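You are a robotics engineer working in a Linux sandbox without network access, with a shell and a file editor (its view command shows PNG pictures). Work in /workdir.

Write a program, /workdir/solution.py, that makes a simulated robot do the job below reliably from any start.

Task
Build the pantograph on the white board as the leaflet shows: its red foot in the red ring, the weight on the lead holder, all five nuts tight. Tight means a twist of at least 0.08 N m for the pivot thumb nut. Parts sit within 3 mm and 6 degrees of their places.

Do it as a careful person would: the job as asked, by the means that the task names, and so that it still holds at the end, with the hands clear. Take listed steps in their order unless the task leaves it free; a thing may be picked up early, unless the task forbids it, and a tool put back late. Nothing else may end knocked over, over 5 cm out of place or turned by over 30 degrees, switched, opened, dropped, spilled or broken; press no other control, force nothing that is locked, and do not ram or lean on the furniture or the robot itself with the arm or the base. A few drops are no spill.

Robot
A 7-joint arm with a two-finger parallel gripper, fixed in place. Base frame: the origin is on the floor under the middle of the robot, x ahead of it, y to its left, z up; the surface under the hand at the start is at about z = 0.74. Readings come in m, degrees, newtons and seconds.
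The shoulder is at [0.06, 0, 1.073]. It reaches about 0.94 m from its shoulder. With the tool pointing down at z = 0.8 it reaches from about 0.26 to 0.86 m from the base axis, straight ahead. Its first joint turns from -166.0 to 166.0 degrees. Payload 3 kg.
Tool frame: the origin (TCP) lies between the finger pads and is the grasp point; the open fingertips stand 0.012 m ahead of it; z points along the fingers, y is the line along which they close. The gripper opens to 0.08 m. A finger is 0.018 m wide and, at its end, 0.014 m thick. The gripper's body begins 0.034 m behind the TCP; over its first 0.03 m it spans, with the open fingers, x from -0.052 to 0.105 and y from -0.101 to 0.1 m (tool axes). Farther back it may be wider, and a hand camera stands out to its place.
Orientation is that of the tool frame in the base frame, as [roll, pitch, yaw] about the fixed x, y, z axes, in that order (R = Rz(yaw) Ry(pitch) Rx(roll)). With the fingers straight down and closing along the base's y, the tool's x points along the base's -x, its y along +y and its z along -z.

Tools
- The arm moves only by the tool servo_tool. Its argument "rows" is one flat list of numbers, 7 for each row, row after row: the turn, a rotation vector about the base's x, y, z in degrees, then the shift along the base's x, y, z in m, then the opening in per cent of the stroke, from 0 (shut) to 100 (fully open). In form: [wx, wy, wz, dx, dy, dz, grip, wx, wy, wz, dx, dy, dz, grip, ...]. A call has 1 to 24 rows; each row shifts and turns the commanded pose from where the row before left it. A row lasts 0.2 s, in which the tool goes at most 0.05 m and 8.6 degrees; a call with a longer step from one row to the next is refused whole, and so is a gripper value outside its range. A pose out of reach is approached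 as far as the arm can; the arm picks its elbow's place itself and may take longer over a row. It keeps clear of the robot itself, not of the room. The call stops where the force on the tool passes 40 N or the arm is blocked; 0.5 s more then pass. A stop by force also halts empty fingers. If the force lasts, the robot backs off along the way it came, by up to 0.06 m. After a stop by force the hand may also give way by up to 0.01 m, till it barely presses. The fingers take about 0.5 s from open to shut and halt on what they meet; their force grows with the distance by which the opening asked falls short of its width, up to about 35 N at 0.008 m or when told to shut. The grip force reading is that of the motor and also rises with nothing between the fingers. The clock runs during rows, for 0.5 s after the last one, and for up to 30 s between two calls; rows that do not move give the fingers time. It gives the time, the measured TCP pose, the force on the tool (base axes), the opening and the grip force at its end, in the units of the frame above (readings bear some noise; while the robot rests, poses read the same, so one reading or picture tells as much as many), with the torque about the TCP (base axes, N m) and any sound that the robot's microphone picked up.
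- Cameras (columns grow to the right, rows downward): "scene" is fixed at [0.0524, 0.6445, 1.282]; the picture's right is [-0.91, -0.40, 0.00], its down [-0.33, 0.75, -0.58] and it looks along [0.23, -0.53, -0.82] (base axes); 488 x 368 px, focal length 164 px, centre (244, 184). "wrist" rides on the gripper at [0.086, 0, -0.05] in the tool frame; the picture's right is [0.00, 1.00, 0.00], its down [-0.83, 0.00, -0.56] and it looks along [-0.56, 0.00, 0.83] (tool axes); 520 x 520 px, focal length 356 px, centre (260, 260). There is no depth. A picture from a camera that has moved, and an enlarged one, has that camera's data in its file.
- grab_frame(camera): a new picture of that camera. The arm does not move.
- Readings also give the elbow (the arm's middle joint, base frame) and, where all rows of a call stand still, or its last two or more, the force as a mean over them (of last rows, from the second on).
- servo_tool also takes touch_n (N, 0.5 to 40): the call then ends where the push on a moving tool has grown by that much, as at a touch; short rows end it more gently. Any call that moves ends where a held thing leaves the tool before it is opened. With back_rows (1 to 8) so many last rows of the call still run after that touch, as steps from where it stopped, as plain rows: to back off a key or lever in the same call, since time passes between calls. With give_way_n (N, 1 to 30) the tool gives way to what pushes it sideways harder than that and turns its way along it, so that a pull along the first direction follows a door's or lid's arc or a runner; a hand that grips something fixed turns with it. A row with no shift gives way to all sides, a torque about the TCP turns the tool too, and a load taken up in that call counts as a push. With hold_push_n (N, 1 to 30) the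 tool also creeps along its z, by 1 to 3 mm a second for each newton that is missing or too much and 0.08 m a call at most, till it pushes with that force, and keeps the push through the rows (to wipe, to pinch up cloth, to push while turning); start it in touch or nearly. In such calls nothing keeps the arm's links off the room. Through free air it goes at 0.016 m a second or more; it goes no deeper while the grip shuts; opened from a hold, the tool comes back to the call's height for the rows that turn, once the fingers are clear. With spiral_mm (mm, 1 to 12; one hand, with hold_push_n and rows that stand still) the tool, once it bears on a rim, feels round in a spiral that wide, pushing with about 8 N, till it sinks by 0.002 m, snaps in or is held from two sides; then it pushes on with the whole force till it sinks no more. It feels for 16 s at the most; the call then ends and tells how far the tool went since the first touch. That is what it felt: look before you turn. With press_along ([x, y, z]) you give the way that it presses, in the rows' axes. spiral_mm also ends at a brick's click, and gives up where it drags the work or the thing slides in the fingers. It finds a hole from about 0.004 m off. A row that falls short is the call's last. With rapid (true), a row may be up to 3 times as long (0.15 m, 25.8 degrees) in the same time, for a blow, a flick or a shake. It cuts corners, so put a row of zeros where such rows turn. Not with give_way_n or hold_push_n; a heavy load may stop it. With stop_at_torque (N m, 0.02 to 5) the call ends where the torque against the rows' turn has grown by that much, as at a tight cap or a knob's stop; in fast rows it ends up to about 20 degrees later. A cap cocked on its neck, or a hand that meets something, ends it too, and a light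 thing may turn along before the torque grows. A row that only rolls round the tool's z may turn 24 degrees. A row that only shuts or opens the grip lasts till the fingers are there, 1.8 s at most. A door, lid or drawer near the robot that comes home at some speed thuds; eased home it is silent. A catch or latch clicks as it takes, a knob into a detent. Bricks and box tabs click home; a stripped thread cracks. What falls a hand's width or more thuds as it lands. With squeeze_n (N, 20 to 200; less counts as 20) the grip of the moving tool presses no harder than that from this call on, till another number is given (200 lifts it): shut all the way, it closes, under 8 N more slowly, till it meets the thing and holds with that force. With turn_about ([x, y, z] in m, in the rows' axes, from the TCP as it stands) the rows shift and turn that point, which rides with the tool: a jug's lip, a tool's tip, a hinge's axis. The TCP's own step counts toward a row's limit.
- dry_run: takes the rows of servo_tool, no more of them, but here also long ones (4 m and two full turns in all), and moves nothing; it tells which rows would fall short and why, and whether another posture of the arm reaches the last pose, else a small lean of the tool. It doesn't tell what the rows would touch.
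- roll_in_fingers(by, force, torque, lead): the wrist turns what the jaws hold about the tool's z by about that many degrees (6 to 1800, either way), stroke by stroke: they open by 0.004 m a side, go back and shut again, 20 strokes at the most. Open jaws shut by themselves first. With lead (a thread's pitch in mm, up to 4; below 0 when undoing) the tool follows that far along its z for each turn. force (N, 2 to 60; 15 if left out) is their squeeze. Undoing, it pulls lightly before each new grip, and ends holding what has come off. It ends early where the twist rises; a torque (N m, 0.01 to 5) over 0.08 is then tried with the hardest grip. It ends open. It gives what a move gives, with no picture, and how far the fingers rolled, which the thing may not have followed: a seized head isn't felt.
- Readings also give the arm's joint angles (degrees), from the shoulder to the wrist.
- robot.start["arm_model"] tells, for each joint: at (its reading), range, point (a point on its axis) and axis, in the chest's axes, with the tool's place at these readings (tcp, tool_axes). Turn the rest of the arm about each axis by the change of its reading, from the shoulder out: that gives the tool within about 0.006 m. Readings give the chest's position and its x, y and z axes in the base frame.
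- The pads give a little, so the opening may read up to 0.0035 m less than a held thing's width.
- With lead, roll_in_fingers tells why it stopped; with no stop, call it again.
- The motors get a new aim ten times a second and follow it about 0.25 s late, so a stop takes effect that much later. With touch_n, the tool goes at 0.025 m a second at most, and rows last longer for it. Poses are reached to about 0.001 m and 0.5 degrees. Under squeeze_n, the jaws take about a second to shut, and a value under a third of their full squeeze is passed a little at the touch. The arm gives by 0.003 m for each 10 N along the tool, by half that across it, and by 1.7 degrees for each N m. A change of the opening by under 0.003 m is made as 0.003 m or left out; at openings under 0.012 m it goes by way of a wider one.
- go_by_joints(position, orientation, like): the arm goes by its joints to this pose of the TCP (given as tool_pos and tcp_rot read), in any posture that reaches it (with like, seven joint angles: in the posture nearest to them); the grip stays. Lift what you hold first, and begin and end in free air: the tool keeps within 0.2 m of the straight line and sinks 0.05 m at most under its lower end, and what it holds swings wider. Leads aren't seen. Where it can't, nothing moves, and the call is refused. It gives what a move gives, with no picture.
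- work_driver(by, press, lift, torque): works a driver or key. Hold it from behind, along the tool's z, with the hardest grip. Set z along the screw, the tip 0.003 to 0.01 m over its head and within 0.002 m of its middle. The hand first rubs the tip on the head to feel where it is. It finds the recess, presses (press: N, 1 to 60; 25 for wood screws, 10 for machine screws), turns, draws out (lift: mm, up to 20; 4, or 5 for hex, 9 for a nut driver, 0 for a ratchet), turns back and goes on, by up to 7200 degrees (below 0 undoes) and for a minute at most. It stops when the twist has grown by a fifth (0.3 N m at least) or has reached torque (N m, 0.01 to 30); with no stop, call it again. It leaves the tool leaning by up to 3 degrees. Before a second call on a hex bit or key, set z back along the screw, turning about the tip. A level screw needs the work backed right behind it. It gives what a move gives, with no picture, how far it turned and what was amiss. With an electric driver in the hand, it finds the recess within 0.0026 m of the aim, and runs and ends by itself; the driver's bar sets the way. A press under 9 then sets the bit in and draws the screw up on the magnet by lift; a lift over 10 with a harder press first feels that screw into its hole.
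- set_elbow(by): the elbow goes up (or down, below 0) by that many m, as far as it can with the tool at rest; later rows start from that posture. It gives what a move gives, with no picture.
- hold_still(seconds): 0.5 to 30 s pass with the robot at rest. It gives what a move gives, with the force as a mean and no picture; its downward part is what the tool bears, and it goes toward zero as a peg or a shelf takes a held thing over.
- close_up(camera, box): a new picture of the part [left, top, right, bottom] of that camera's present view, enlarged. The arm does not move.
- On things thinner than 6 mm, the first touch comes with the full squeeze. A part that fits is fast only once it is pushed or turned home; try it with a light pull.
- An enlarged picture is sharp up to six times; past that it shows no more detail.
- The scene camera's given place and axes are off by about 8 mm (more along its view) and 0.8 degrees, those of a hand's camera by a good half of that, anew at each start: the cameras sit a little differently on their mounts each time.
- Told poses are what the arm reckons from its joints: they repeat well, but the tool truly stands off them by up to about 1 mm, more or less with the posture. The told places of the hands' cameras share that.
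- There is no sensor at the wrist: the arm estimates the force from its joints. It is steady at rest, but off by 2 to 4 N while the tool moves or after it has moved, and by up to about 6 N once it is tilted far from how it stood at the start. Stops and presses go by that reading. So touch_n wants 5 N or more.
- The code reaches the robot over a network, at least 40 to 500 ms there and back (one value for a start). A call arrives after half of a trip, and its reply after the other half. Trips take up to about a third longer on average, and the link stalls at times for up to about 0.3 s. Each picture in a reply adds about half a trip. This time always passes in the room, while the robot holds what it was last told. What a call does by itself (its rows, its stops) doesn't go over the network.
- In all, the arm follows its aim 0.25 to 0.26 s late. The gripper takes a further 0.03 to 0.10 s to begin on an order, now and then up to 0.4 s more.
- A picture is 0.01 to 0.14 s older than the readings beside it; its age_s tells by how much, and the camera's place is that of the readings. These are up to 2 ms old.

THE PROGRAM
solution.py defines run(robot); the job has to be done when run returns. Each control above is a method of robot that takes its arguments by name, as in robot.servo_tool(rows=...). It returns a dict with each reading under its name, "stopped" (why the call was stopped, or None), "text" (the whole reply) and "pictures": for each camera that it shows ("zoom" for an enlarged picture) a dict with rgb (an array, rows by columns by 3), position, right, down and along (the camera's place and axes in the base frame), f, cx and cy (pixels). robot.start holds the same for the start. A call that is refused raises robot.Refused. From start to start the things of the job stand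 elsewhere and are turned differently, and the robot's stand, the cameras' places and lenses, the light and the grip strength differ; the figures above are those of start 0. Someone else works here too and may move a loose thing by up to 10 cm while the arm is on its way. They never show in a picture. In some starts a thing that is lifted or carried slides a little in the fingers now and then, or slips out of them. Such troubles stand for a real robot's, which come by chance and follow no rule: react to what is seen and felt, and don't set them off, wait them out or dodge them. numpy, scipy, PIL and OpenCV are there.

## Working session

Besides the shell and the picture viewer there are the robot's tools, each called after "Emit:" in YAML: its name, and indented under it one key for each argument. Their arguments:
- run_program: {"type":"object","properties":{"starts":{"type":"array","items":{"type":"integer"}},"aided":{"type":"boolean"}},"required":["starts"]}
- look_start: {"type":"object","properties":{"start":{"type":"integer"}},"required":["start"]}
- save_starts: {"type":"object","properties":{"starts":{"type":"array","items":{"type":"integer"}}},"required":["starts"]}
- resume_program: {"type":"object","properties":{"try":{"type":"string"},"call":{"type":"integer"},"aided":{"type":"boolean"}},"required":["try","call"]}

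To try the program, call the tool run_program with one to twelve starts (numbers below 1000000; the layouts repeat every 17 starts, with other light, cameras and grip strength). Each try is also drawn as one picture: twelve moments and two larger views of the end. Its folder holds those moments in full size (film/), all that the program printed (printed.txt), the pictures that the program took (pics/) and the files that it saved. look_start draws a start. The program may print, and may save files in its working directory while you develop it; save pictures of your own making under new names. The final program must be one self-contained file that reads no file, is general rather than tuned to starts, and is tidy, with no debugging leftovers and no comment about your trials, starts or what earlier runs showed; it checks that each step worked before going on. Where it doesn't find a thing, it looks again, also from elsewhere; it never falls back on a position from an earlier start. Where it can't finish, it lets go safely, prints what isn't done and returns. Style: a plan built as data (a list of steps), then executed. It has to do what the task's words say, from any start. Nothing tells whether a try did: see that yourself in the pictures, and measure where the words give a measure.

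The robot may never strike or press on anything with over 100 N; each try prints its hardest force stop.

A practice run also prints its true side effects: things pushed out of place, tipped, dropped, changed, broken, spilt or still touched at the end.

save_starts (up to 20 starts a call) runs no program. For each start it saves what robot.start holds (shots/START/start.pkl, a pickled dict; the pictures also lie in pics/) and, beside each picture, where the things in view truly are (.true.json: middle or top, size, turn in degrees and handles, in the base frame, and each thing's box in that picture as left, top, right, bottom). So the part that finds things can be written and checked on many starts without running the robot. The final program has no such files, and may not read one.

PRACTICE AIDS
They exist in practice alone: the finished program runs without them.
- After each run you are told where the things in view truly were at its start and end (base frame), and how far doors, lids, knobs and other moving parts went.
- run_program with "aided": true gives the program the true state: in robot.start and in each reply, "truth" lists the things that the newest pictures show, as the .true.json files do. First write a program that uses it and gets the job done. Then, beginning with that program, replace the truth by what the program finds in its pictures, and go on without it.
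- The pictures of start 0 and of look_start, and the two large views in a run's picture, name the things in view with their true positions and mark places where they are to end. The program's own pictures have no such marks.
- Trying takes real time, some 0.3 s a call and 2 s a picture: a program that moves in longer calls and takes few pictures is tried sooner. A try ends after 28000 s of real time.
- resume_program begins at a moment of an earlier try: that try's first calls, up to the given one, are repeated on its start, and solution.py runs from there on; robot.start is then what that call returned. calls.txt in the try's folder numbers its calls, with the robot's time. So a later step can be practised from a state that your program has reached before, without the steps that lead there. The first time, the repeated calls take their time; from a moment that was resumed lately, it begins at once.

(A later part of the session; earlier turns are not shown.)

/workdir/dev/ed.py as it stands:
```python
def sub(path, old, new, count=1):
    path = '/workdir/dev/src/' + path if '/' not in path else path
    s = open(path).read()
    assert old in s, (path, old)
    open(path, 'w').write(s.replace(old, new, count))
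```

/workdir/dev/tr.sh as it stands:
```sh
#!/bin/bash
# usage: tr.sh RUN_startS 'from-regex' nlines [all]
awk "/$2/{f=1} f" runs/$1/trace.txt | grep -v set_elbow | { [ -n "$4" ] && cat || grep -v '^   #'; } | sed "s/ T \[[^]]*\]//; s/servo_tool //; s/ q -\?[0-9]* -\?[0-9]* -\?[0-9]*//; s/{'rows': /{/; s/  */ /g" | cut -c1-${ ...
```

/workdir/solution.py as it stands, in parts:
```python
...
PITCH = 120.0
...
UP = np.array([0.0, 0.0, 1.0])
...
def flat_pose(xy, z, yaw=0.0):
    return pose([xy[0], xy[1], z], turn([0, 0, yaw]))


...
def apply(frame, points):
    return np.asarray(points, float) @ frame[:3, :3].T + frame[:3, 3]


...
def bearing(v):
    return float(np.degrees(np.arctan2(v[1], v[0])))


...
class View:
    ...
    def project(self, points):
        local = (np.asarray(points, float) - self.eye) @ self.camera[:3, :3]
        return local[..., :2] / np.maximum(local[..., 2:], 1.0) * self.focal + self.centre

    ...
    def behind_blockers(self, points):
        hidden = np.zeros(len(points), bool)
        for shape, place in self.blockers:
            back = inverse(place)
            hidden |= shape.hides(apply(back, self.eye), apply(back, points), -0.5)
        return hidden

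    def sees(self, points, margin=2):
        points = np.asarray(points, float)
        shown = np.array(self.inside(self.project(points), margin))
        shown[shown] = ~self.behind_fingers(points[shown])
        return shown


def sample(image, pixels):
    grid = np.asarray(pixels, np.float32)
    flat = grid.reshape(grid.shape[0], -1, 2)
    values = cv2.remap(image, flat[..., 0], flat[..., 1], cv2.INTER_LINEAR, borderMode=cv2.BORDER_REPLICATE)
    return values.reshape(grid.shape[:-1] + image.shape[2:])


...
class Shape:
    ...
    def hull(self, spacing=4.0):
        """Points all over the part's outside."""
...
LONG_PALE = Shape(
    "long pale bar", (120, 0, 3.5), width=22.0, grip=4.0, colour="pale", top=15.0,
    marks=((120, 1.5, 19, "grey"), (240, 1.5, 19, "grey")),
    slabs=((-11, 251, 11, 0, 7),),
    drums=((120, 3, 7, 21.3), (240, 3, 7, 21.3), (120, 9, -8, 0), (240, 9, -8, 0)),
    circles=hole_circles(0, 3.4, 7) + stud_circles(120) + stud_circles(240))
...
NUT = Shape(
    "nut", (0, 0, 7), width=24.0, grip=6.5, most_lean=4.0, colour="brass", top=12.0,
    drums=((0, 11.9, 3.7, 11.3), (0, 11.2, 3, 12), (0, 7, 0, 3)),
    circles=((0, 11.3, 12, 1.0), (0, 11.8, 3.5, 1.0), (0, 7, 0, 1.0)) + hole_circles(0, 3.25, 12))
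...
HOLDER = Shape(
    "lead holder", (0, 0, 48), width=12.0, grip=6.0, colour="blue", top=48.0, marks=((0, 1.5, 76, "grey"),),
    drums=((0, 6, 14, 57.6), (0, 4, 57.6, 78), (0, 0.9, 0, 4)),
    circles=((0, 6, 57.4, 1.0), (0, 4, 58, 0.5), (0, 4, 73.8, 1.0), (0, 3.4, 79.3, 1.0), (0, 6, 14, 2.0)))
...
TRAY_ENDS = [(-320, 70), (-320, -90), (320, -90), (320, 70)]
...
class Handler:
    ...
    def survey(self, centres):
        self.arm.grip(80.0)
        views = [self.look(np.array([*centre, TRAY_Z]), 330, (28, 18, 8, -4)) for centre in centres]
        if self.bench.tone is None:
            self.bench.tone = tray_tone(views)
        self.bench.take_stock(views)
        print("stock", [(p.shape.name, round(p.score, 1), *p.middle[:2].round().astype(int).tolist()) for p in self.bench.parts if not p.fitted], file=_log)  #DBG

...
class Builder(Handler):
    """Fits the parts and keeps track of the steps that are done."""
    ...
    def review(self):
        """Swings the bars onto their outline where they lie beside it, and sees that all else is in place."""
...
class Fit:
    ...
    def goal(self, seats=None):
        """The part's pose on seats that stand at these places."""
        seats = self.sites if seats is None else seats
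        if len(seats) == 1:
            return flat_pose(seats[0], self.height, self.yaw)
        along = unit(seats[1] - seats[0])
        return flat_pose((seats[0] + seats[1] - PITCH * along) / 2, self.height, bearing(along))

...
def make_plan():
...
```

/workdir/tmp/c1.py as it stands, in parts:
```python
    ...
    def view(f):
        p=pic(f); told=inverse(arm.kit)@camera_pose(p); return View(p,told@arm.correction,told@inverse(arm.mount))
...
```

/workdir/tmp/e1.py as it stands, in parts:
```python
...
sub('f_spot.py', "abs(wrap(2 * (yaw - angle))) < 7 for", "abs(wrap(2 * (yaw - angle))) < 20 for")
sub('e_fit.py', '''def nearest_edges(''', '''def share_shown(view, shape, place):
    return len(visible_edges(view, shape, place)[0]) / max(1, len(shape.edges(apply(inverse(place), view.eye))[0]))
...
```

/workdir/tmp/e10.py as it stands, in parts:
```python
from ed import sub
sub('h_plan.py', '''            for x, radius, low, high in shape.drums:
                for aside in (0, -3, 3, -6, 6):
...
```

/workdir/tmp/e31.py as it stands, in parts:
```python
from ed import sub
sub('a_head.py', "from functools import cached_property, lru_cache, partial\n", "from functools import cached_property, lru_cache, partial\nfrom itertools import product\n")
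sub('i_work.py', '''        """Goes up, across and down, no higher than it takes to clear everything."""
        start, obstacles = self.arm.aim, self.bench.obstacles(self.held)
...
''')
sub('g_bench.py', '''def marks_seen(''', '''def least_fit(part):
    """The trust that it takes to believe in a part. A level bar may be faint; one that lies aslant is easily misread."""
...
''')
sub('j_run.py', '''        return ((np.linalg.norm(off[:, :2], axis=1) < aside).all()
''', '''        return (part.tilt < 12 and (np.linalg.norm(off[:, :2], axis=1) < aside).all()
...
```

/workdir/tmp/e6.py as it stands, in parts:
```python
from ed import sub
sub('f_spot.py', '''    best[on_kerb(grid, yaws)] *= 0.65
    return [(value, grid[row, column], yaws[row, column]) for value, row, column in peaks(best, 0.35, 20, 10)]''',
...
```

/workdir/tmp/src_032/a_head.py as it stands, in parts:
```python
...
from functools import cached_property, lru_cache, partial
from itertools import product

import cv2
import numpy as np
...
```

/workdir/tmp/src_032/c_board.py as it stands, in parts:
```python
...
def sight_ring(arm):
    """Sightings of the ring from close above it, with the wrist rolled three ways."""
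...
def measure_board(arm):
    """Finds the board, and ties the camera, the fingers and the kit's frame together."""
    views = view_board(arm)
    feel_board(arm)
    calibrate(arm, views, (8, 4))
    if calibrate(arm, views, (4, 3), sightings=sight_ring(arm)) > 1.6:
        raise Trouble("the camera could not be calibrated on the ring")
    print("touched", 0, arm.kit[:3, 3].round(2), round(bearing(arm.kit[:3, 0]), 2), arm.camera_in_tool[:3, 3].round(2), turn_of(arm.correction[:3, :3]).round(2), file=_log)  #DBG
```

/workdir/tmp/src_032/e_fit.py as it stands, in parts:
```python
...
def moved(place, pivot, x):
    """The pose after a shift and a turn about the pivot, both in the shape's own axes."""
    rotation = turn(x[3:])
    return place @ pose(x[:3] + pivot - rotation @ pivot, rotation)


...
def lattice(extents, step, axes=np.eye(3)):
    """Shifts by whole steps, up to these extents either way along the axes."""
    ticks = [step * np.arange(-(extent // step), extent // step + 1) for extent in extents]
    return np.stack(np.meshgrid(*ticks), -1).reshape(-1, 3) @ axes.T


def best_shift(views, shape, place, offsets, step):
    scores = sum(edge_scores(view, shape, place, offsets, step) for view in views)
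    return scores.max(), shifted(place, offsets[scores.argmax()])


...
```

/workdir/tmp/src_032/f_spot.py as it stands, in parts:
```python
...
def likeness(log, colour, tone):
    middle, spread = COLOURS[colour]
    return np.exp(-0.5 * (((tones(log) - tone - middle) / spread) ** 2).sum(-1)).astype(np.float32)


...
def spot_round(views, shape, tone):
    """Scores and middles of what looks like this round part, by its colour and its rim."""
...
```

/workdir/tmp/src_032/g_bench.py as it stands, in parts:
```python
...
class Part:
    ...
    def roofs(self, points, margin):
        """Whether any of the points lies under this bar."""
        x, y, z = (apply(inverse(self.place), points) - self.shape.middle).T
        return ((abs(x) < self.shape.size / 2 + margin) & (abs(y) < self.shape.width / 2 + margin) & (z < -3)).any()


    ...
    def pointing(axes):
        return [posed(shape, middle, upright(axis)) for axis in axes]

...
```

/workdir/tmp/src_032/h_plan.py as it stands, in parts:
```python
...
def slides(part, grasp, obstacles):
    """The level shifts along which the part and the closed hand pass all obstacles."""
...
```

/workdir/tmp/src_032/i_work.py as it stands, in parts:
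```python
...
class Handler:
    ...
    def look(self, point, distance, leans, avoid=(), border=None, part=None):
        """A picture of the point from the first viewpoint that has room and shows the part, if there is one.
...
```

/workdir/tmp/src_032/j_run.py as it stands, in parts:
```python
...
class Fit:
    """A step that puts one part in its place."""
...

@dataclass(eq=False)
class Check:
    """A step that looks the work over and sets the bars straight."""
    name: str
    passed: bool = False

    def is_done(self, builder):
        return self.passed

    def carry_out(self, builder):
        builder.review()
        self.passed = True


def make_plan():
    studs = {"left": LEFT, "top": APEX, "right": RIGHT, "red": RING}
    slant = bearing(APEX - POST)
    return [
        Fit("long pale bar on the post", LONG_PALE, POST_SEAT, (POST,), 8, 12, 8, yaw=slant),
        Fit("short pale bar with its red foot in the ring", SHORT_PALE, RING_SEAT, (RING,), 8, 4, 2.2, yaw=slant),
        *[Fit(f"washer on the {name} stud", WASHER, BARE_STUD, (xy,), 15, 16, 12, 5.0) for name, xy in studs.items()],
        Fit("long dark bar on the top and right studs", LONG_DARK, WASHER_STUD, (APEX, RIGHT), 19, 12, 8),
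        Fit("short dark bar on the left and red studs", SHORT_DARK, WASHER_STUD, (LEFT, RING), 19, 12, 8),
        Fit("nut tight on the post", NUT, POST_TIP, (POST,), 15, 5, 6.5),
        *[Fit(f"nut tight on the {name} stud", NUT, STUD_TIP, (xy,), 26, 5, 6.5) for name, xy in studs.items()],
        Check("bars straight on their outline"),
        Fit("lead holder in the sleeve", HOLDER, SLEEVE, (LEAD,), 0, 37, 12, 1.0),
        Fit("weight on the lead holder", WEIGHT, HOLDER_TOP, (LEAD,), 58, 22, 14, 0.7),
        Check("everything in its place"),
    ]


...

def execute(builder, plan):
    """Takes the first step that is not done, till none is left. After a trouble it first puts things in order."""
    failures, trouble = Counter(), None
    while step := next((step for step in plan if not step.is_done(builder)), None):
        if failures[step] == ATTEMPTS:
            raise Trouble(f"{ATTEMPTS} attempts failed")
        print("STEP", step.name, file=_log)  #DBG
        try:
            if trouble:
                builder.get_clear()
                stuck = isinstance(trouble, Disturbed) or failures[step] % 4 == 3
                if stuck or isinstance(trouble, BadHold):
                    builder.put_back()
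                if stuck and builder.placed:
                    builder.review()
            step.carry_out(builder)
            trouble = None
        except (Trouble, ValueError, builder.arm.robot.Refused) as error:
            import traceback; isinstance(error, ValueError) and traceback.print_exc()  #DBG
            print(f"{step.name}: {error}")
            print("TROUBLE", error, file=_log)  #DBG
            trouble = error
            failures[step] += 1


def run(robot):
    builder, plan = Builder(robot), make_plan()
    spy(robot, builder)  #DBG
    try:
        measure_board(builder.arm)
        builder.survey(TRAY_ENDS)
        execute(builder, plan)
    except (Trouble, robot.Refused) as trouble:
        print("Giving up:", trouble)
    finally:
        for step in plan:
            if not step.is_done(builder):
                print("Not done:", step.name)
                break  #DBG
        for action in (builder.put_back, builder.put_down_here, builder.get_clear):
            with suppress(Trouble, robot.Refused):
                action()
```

```bash
cd /workdir; W=175 dev/tr.sh 033_start83 'STEP short dark' 22| grep -v -E 'review|before grasp|calibrated|stock'; W=175 dev/tr.sh 033_start93 'STEP long pale' 16; for s in 83 84 87 88 89 90 91 92 93 94; do echo -n "$s: "; grep -E '^twist' runs/033_start$s/trace.txt | awk '{printf "%s ", $2}'; echo; done
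```

```text
STEP short dark bar on the left and red studs
058 inspect short dark bar fit 0.84 at [ 315.2 -119.6 2.5] yaw 90.00 tilt 0.8 ERR [0.2 0.8 2.1] yaw 0.03 tilt 0
060 in hand short dark bar fit 0.88 at [ 315.7 -120.1 20.1] yaw 90.02 tilt 0.6 d [ 1. -0.13 -0.62] [ 0.04 -0.12 -0.25] ERR [0.7 0.3 1.7] yaw 0.05 tilt 0
061 seat stud with its washer fit 0.51 at [-76.7 17.3 0. ] yaw -0.00 tilt 0.0 d [0.81 0.7 0.04] [-0.02 0.01 0. ]
062 seat stud with its washer fit 0.69 at [ 0.8 -74.1 0.4] yaw -0.00 tilt 0.1 d [0.82 0.84 0.44] [ 0.06 -0.02 0. ]
063 in hand short dark bar fit 0.82 at [ 1.1 -73.8 37.6] yaw 130.29 tilt 1.6 d [ 0.03 0.08 -3.34] [-0.29 -1.6 0.09] ERR [0.2 0.3 0.7] yaw 0.32 tilt 2
hover miss [ 0.01 -0.4 15.02] [ 0.09 0.05 -0. ]
lowered 0.3
064 in hand short dark bar fit 0.79 at [ 1. -73.7 19.5] yaw 130.27 tilt 1.5 d [ 0.6 -0.03 0.68] [-1.44 -0.57 -0.03] ERR [0. 0.5 1.6] yaw 0.30 tilt 1
065 in hand short dark bar fit 0.82 at [ 1.3 -73.9 42.3] yaw 130.34 tilt 1.4 d [-0.51 0.06 -0.07] [ 0.12 -0.08 0.11] ERR [0.3 0.3 1.4] yaw 0.37 tilt 1
TROUBLE the short dark bar did not go onto the stud with its washer
STEP short dark bar on the left and red studs
066 seat stud with its washer fit 0.51 at [-77. 17.4 0.1] yaw 0.00 tilt 0.0 d [0.48 0.75 0.13] [-0. -0.01 0. ]
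067 seat stud with its washer fit 0.63 at [ 0.8 -74.2 0.2] yaw 0.00 tilt 0.1 d [0.82 0.79 0.16] [-0.01 -0.06 0. ]
068 in hand short dark bar fit 0.90 at [ 1.3 -74.5 43.3] yaw 130.15 tilt 0.7 d [-0.01 -0.03 -0.69] [ 0.14 0.63 -0.05] ERR [0.4 1.3 0.1] yaw 0.18 tilt 2
hover miss [-0. 0.04 15.13] [ 0.2 -0.02 0.29]
lowered 0.3
069 in hand short dark bar fit 0.86 at [ 1.1 -74. 19.8] yaw 130.66 tilt 0.2 d [-0.01 -0.01 0.57] [-0.02 -0.13 -0.01] ERR [0.6 0.7 1.4] yaw -0.31 tilt 2
070 seated short dark bar fit 0.75 at [ 0.8 -74.5 18.8] yaw 130.25 tilt 0.1 d [-0.29 0.13 -0.31] [ 0.04 0.07 -0.12] ERR [0.6 0.5 1.2] yaw 0.28 tilt 0
STEP nut tight on the post
071 inspect nut fit 0.85 at [364.4 25.3 -10. ] yaw 0.00 tilt 0.0 ERR [-0.1 0.9 1. ] tilt 0 turn -150.0
STEP long pale bar on the post
001 inspect long pale bar fit 0.83 at [-259.5 46.4 -0.5] yaw -84.62 tilt 0.6 ERR [-0.4 0.4 -0. ] yaw 0.34 tilt 0
002 before grasp long pale bar fit 0.93 at [-259.1 45.3 -0.5] yaw -84.66 tilt 0.6 d [ 1.19 0.18 -0.01] [-0. 0. -0.04] ERR [-0.1 -0.8 -0. ] yaw 0.30 tilt 0
003 in hand long pale bar fit 0.90 at [-259.5 45.4 16.3] yaw -84.48 tilt 0.1 d [-0.16 -0.01 -0.17] [-0.51 -0.33 0.01] ERR [-0.1 -0.6 0.6] yaw 0.47 tilt 0
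004 seat post fit 0.86 at [-154.7 -74.8 0. ] yaw -0.00 tilt 0.3 d [0.27 0.19 0.03] [ 0.24 -0.15 -0. ]
005 in hand long pale bar fit 0.88 at [-154.5 -74.7 31.6] yaw 49.59 tilt 0.2 d [ 0.02 0.02 -0.09] [-0.01 0.04 -0.02] ERR [0.1 1. 0.7] yaw -0.46 tilt 0
hover miss [ 0.17 0.04 15.44] [ 0.16 0.05 -0.18]
lowered 10.9
006 in hand long pale bar fit 0.89 at [-154.7 -74.3 42.8] yaw 49.58 tilt 0.2 d [-0.04 -0.01 -0.08] [-0.03 0.04 0.01] ERR [-0. 1.4 -0.3] yaw -0.46 tilt 0
TROUBLE the long pale bar did not go onto the post
STEP long pale bar on the post
007 seat post fit 0.85 at [-154.7 -74.4 0.6] yaw -0.00 tilt 0.1 d [0.31 0.61 0.6 ] [ 0.05 -0.03 0. ]
008 in hand long pale bar fit 0.88 at [-154.4 -74.2 32.2] yaw 49.96 tilt 0.2 d [-0.03 -0.03 -0.09] [-0.06 0.05 -0.05] ERR [-0.4 0.6 0.5] yaw -0.08 tilt 0
hover miss [ 0.37 0.02 14.73] [-0.19 0.02 0.19]
lowered 0.3
009 in hand long pale bar fit 0.82 at [-154.7 -73.9 8.4] yaw 49.88 tilt 0.3 d [0.1 0.02 0.3 ] [ 0.07 -0.13 -0.05] ERR [0.2 1.4 0.2] yaw -0.16 tilt 0
83: 0.0 0.02 -0.01 0.0 0.0 -0.01 0.0 0.01 0.0 0.01 0.3 0.33 0.01 0.0 0.01 0.01 0.04 0.18 0.35 -0.01 0.02 0.02 0.11 0.26 0.33 0.26 0.0 0.02 0.01 0.0 0.01 0.02 0.15 0.3 0.02 -0.01 0.01 -0.01 0.0 0.37 0.04 -0.04 0.3 0.33 0.38 
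84: 0.0 0.35 0.33 0.17 0.27 0.09 -0.02 0.07 0.21 0.15 0.25 0.22 0.35 0.11 0.12 0.15 0.18 
87: 0.01 0.0 0.01 0.0 0.14 0.09 -0.05 0.02 0.33 0.33 0.0 -0.05 0.29 0.3 0.12 0.37 0.3 0.02 0.02 0.02 0.01 0.15 0.22 -0.01 0.01 0.0 0.34 0.3 
88: 0.03 0.0 0.01 0.0 0.33 0.27 0.01 0.0 0.12 0.21 0.0 0.14 0.22 0.0 0.0 0.02 0.01 0.23 0.16 0.0 -0.01 0.05 0.33 0.3 
89: 0.14 0.26 0.08 0.18 0.25 0.35 0.37 0.29 0.21 0.23 0.36 
90: 0.0 0.01 0.02 0.02 -0.01 0.01 0.0 0.0 0.02 0.01 0.01 0.12 0.13 0.29 0.0 -0.01 -0.08 0.01 0.14 0.23 0.0 0.02 0.04 0.26 0.27 0.01 0.12 0.28 0.0 0.0 0.01 0.02 0.0 0.01 0.01 0.36 0.06 0.12 0.31 0.34 
91: 0.0 0.05 0.14 0.23 0.14 0.13 0.0 0.01 0.0 -0.01 0.0 0.12 0.13 0.03 0.19 0.5 0.11 0.12 0.11 0.15 0.26 0.34 
92: 0.02 0.01 0.01 0.0 0.02 0.01 0.01 0.06 0.46 0.46 0.01 0.0 0.02 -0.01 0.01 0.0 0.02 0.0 0.0 0.01 0.14 0.15 0.01 0.11 0.13 0.32 0.01 0.01 0.01 0.01 0.01 0.01 0.01 0.28 0.42 0.01 0.42 0.02 0.07 0.14 0.32 0.01 0.05 0.17 0.41 -0.05 0.43 0.35 
93: 0.01 0.03 0.01 0.1 -0.01 0.25 0.22 0.3 0.12 0.28 0.39 -0.01 0.18 0.43 0.03 0.03 0.12 0.32 0.03 0.11 0.21 0.32 
94: 0.0 0.0 0.01 0.02 -0.01 0.28 0.34 0.01 0.0 0.0 0.16 0.31 0.0 0.01 -0.01 0.01 0.02 0.01 0.02 0.02 0.23 0.38 0.01 0.01 0.0 0.09 0.17 0.28 0.0 0.01 0.0 0.02 0.02 0.02 0.11 0.2 0.32 
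```

```bash
cd /workdir; for s in 83 84 87 88 89 90 91 92 93 94; do grep -B1 -E '^touched' runs/033_start$s/trace.txt | head -1 | sed 's/.*\] \[/[/'; done
PYTHONPATH=dev python3 - <<'EOF'
from ed import sub
sub('c_board.py', "sightings=sight_ring(arm)) > 1.6:", "sightings=sight_ring(arm)) > 2.5:")
sub('j_run.py', '''@dataclass(eq=False)
class Check:
    """A step that looks the work over and sets the bars straight."""
    name: str
    passed: bool = False

    def is_done(self, builder):
        return self.passed

    def carry_out(self, builder):
        builder.review()
        self.passed = True
''', '''@dataclass(eq=False)
class Check:
    """A step that measures or looks over something. Its action raises a Trouble if all is not well."""
    name: str
    action: Callable
    passed: bool = False

    def is_done(self, builder):
        return self.passed

    def carry_out(self, builder):
        self.action(builder)
        self.passed = True
''')
sub('j_run.py', '''    return [
        Fit("long pale bar on the post"''', '''    return [
        Check("board found and measured", lambda builder: measure_board(builder.arm)),
        Check("tray looked over", lambda builder: builder.survey(TRAY_ENDS)),
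        Fit("long pale bar on the post"''')
sub('j_run.py', 'Check("bars straight on their outline")', 'Check("bars straight on their outline", Builder.review)')
sub('j_run.py', 'Check("everything in its place")', 'Check("everything in its place", Builder.review)')
sub('j_run.py', '''        measure_board(builder.arm)
        builder.survey(TRAY_ENDS)
        execute(builder, plan)
    except (Trouble, robot.Refused) as trouble:
        print("Giving up:", trouble)
    finally:
        for step in plan:
            if not step.is_done(builder):
                print("Not done:", step.name)
                break  #DBG
        for action in (builder.put_back, builder.put_down_here, builder.get_clear):
            with suppress(Trouble, robot.Refused):
                action()''', '''        execute(builder, plan)
    except Exception as error:
        import traceback; traceback.print_exc()  #DBG
        print("Giving up:", error)
    for action in (builder.put_back, builder.put_down_here, builder.get_clear):
        with suppress(Trouble, ValueError, robot.Refused):
            action()
    undone = [step.name for step in plan if not step.is_done(builder)]
    print("Not done: " + "; ".join(undone) if undone else "The pantograph is built.")
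''')
sub('a_head.py', "from itertools import product\n", "from itertools import product\nfrom typing import Callable\n")
EOF
python3 dev/build.py --final; python3 dev/names.py; awk 'length>120{print FILENAME": "FNR": "$0}' solution.py
```

```text
[0.22, 0.17, 0.6, 0.13, 0.39, 0.25, 0.21]
[0.11, 0.21, 0.21, 0.54, 0.4, 0.18, 0.14]
[0.22, 0.24, 0.17, 0.83, 0.32, 0.2, 0.33]
[0.26, 0.27, 0.11, 0.29, 0.6, 0.23, 0.23]
[0.2, 0.23, 0.21, 0.3, 0.51, 0.23, 0.28]
[0.14, 0.25, 0.34, 1.15, 0.33, 0.32, 0.24]
[0.21, 0.23, 0.33, 0.23, 0.28, 0.17, 0.25]
[0.23, 0.28, 0.2, 0.31, 0.3, 0.16, 0.23]
[0.15, 0.18, 0.32, 0.34, 0.3, 0.21, 0.33]
[0.1, 0.57, 0.19, 0.35, 0.4, 0.29, 0.42]
unused local push in wind
unused local seek in calibrate
unused local directions in calibrate
unused local reach in calibrate
unused local ring_top in misses
unused local x in hull
unused local radius in hull
unused local spacing in box_points
unused local there in misses
unused local step in lattice
unused local views in best_fit
unused local shape in best_fit
unused local doubt in best_fit
unused local step in best_fit
unused local expected in best_fit
unused local judge in best_fit
unused local reaches in best_fit
unused local extents in locate_near
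unused local sideways in locate_in_hand
unused local offsets in search
unused local points in tray_tone
unused local points in colour_at
unused local colour in colour_at
unused local tone in colour_at
unused local grid in spot_round
unused local grid in spot_bar
unused local along in spot_bar
unused local half in hand_boxes
unused local a in fixed_points
unused local b in fixed_points
unused local z in fixed_points
unused local middle in settled
unused local yaw in settled
unused local roll in settled
unused local pitches in raised_up
unused local hub in fit_round
unused local shape in loose
unused local ranked in believed
unused local shape in believed
unused local rival in confirm
unused local score in explained
unused local goal in placings
unused local best in free_places
unused local level in set_downs
unused local inward in travel
unused local avoid in look
unused local nut in start_thread
unused local pivot in locate_swung
unused local builder in is_done
unused globals ['run']
unused members []
unknown members []
long lines []
solution.py: 855:     change = sum(sample(smooth, across + half + k * side) - sample(smooth, across - half + k * side) for k in (-1, 0, 1))
solution.py: 885:                 seen.append((view, local, pixels, normals / scale[:, None], weights * clear / (0.15 ** 2 + scale ** -2)))
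solution.py: 975:         found = [best_shift([view], shape, moved(before, pads, np.r_[0, 0, 0, turned]), offsets, step) for turned in turns]
solution.py: 1040:     values = [likeness(sample(v.log, v.project(points)[None])[0], colour, tone)[v.sees(points) & ~v.behind_blockers(points)]
solution.py: 1249:     """The trust that it takes to believe in a part. A level bar may be faint; one that lies aslant is easily misread."""
solution.py: 1319:     flat = [best_shift(views, HOLDER, guess, lattice((5, 5, 0), 1.0), 1.0) for guess in guesses(range(-12, 13, 3), (0,))]
solution.py: 1344:     for guesses, along, free in ((pointing([UP]), 30, 5), (pointing([-UP] * (shape is NUT)), 30, 5), (slanting, 36, 20)):
solution.py: 1442:         spotted = [(*spot, shape) for shape in shapes if not shape.slabs for spot in spot_round(views, shape, self.tone)]
solution.py: 1568:     shifts = [shift for shift in slides(part, grasp, obstacles) if not any(bar.roofs(outside + shift, 3) for bar in bars)]
solution.py: 1602:     """Spots and bearings for the part's length, with room all round and in easy reach: on the tray, for a bar anywhere."""
solution.py: 2068:         return next(apply(part.place, (2 * PITCH, 0, 0))[:2] for part in self.placed.values() if part.shape is LONG_PALE)
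solution.py: 2071:         """The part's pose on these seats. The short pale bar is aimed so that the long dark one will span both studs."""
solution.py: 2117:             views.append(self.look(part.middle, 130 + np.ptp(shape.hull()[:, 0]) / 2.5, (30, 20, 10, 0)[len(avoid) * 3:],
solution.py: 2238:         guesses = [flat_pose(pivot, step.height, bearing(step.goal()[:3, 0]) + swing) for swing in np.arange(-60, 60, 0.5)]
```

```bash
cd /workdir; PYTHONPATH=dev python3 - <<'EOF'
from ed import sub
sub('e_fit.py', '''    change = sum(sample(smooth, across + half + k * side) - sample(smooth, across - half + k * side) for k in (-1, 0, 1))
''', '''    change = sum(sample(smooth, across + half + k * side) - sample(smooth, across - half + k * side)
                 for k in (-1, 0, 1))
''')
sub('e_fit.py', '''                seen.append((view, local, pixels, normals / scale[:, None], weights * clear / (0.15 ** 2 + scale ** -2)))
''', '''                variance = 0.15 ** 2 + scale ** -2
                seen.append((view, local, pixels, normals / scale[:, None], weights * clear / variance))
''')
sub('e_fit.py', '''        found = [best_shift([view], shape, moved(before, pads, np.r_[0, 0, 0, turned]), offsets, step) for turned in turns]
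''', '''        found = [best_shift([view], shape, moved(before, pads, np.r_[0, 0, 0, turned]), offsets, step)
                 for turned in turns]
''')
sub('f_spot.py', '''    values = [likeness(sample(v.log, v.project(points)[None])[0], colour, tone)[v.sees(points) & ~v.behind_blockers(points)]
              for v in views]
''', '''    values = [likeness(sample(view.log, view.project(points)[None])[0], colour, tone)
              [view.sees(points) & ~view.behind_blockers(points)] for view in views]
''')
sub('g_bench.py', '''"""The trust that it takes to believe in a part. A level bar may be faint; one that lies aslant is easily misread."""''',
 '''"""The trust that it takes to believe in a part. A level bar may be faint; a slanting one is easily misread."""''')
sub('g_bench.py', '''    flat = [best_shift(views, HOLDER, guess, lattice((5, 5, 0), 1.0), 1.0) for guess in guesses(range(-12, 13, 3), (0,))]
''', '''    flat = [best_shift(views, HOLDER, guess, lattice((5, 5, 0), 1.0), 1.0)
            for guess in guesses(range(-12, 13, 3), (0,))]
''')
sub('g_bench.py', '''    for guesses, along, free in ((pointing([UP]), 30, 5), (pointing([-UP] * (shape is NUT)), 30, 5), (slanting, 36, 20)):
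''', '''    upside_down = pointing([-UP] * (shape is NUT))
    for guesses, along, free in ((pointing([UP]), 30, 5), (upside_down, 30, 5), (slanting, 36, 20)):
''')
sub('g_bench.py', '''        spotted = [(*spot, shape) for shape in shapes if not shape.slabs for spot in spot_round(views, shape, self.tone)]
''', '''        spotted = [(*spot, shape) for shape in shapes if not shape.slabs
                   for spot in spot_round(views, shape, self.tone)]
''')
sub('h_plan.py', '''    shifts = [shift for shift in slides(part, grasp, obstacles) if not any(bar.roofs(outside + shift, 3) for bar in bars)]
''', '''    shifts = [shift for shift in slides(part, grasp, obstacles)
              if not any(bar.roofs(outside + shift, 3) for bar in bars)]
''')
sub('h_plan.py', '''"""Spots and bearings for the part's length, with room all round and in easy reach: on the tray, for a bar anywhere."""''',
 '''"""Spots and bearings that leave the part room all round, in easy reach: on the tray or, for a bar, anywhere."""''')
sub('i_work.py', '''        return next(apply(part.place, (2 * PITCH, 0, 0))[:2] for part in self.placed.values() if part.shape is LONG_PALE)
''', '''        bar = next(part for part in self.placed.values() if part.shape is LONG_PALE)
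        return apply(bar.place, (2 * PITCH, 0, 0))[:2]
''')
sub('i_work.py', '''"""The part's pose on these seats. The short pale bar is aimed so that the long dark one will span both studs."""''',
 '''"""The part's pose on these seats. The short pale bar is aimed so that the long dark one will fit on."""''')
sub('i_work.py', '''            views.append(self.look(part.middle, 130 + np.ptp(shape.hull()[:, 0]) / 2.5, (30, 20, 10, 0)[len(avoid) * 3:],
                                   avoid, 0.5 * np.ptp(shape.hull(), axis=0).max() + 15))
''', '''            leans = (0,) if shape is HOLDER else (30, 20, 10, 0)
            distance = 130 + np.ptp(shape.hull()[:, 0]) / 2.5
            views.append(self.look(part.middle, distance, leans, avoid, 0.5 * shape.size + 15))
''')
sub('i_work.py', '''        guesses = [flat_pose(pivot, step.height, bearing(step.goal()[:3, 0]) + swing) for swing in np.arange(-60, 60, 0.5)]
''', '''        yaws = bearing(step.goal()[:3, 0]) + np.arange(-60, 60, 0.5)
        guesses = [flat_pose(pivot, step.height, yaw) for yaw in yaws]
''')
EOF
python3 dev/build.py --final; python3 dev/names.py | grep -v 'unused local'; awk 'length>120{print FILENAME": "FNR": "$0}' solution.py; grep -n -E 'DBG|_log|trace|report|spy|open\(|pickle|truth|start [0-9]|run [0-9]' solution.py; grep -n '#' solution.py | grep -v -- '-----' | cut -c1-170; python3 -m pyflakes solution.py 2>&1 | head; wc -l solution.py; tail -48 solution.py; grep -n -B3 -A3 -E '^# The plan|^# Choosing|^# Moving, looking' solution.py | head -40
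```

```text
unused globals ['run']
unused members []
unknown members []
long lines []
20:# The kit
47:# Geometry
137:# The arm and its camera
219:# A finger as boxes: inner and outer face from the pad, half width, upper and lower end along the tool's z.
225:OVER_TABLE = pose([0, 0, TABLE_IN_BASE - TABLE_Z])  # stands in for the kit's frame till the board is found
390:# Finding the board and calibrating the camera on its printed outline
393:# Where the camera looks, its heading from straight out, and the hand's lean.
609:# Shapes of the parts
617:    slabs: tuple = ()    # x from, x to, half width, z from, z to
618:    drums: tuple = ()    # x, radius, z from, z to
619:    circles: tuple = ()  # x, radius, z, weight
620:    width: float = 0.0   # between the fingers
622:    marks: tuple = ()    # x, radius, z and colour of rings that tell its ends apart
623:    top: float = 0.0     # height of its top face over the floor, as it lies in the kit
624:    grip: float = 0.0    # how far ahead of the TCP its middle is held
625:    most_lean: float = 180.0  # of the hand, while it puts the part on
771:# What the parts go onto. Each stands on the board's plane, and its middle is the point to look at.
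790:# Fitting shapes to pictures
1008:# Spotting parts in wide views
1013:# Log red over green, green over blue and green, against those of the tray, and their spreads.
1133:# What lies where, and how much room it leaves
1140:# What is fixed to the kit's tray and board: middle, half size and top.
1457:# Choosing where the hand goes
1469:    width: float           # of what the pads close on
1471:    way_out: tuple = None  # the level shift that takes the part from under the bars
1692:# Moving, looking at parts and taking them
1980:# Fitting parts and checking the work
2308:# The plan
2316:    seat: Shape           # what the part goes onto
2317:    sites: tuple          # where its one or two seats stand
2318:    height: float         # of its underside once it is home
2319:    travel: float         # how far it slides down its seats
2320:    enough: float         # how near to home the hand has to bring it
2321:    drop: float = 0.3     # how far above home it is let go
2322:    yaw: float = 0.0      # where a bar with one seat points
python3.13: No module named pyflakes
2416 solution.py
        *[Fit(f"washer on the {name} stud", WASHER, BARE_STUD, (xy,), 15, 16, 12, 5.0) for name, xy in studs.items()],
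        Fit("long dark bar on the top and right studs", LONG_DARK, WASHER_STUD, (APEX, RIGHT), 19, 12, 8),
        Fit("short dark bar on the left and red studs", SHORT_DARK, WASHER_STUD, (LEFT, RING), 19, 12, 8),
        Fit("nut tight on the post", NUT, POST_TIP, (POST,), 15, 5, 6.5),
        *[Fit(f"nut tight on the {name} stud", NUT, STUD_TIP, (xy,), 26, 5, 6.5) for name, xy in studs.items()],
        Check("bars straight on their outline", Builder.review),
        Fit("lead holder in the sleeve", HOLDER, SLEEVE, (LEAD,), 0, 37, 12, 1.0),
        Fit("weight on the lead holder", WEIGHT, HOLDER_TOP, (LEAD,), 58, 22, 14, 0.7),
        Check("everything in its place", Builder.review),
    ]


ATTEMPTS = 10


def execute(builder, plan):
    """Takes the first step that is not done, till none is left. After a trouble it first puts things in order."""
    failures, trouble = Counter(), None
    while step := next((step for step in plan if not step.is_done(builder)), None):
        if failures[step] == ATTEMPTS:
            raise Trouble(f"{ATTEMPTS} attempts failed")
        try:
            if trouble:
                builder.get_clear()
                stuck = isinstance(trouble, Disturbed) or failures[step] % 4 == 3
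                if stuck or isinstance(trouble, BadHold):
                    builder.put_back()
                if stuck and builder.placed:
                    builder.review()
            step.carry_out(builder)
            trouble = None
        except (Trouble, ValueError, builder.arm.robot.Refused) as error:
            print(f"{step.name}: {error}")
            trouble = error
            failures[step] += 1


def run(robot):
    builder, plan = Builder(robot), make_plan()
    try:
        execute(builder, plan)
    except Exception as error:
        print("Giving up:", error)
    for action in (builder.put_back, builder.put_down_here, builder.get_clear):
        with suppress(Trouble, ValueError, robot.Refused):
            action()
    undone = [step.name for step in plan if not step.is_done(builder)]
    print("Not done: " + "; ".join(undone) if undone else "The pantograph is built.")
1454-
1455-
1456-# ---------------------------------------------------------------------------------------------
1457:# Choosing where the hand goes
1458-# ---------------------------------------------------------------------------------------------
1459-
1460-FLOOR_GAP = 1.3
--
1689-        return pose(hold[:3, 3], hand_rotation(0))
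1690-    return hold
1691-# ---------------------------------------------------------------------------------------------
1692:# Moving, looking at parts and taking them
1693-# ---------------------------------------------------------------------------------------------
1694-
1695-TRAY_ENDS = [(-320, 70), (-320, -90), (320, -90), (320, 70)]
--
2305-            raise Trouble(f"the {unseen[0].shape.name} is not seen in its place")
2306-
2307-# ---------------------------------------------------------------------------------------------
2308:# The plan
2309-# ---------------------------------------------------------------------------------------------
2310-
2311-@dataclass(frozen=True, eq=False)
```

```bash
cd /workdir; printf '\n\n' >> dev/src/h_plan.py; printf '\n' >> dev/src/i_work.py; python3 dev/build.py --final; python3 - <<'EOF'
import re
s=open('/workdir/solution.py').read()
print([m.start() for m in re.finditer(r'\n{4,}', s)], len(re.findall(r'[^\n]\n\n\n# ---', s)), len(re.findall(r'\n\n# ----+\n# [A-Z]', s)))
import importlib.util
sp=importlib.util.spec_from_file_location('s','/workdir/solution.py'); m=importlib.util.module_from_spec(sp)
import sys; sys.modules['s']=m; sp.loader.exec_module(m); print([x.name for x in m.make_plan()][:3])
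EOF
rm -rf tmp/src_034; cp -r dev/src tmp/src_034; cp solution.py tmp/final_034.py; md5sum solution.py
```

```text
[] 11 12
['board found and measured', 'tray looked over', 'long pale bar on the post']
55f289af104b683ab207ecf12f5da3dd  solution.py
```

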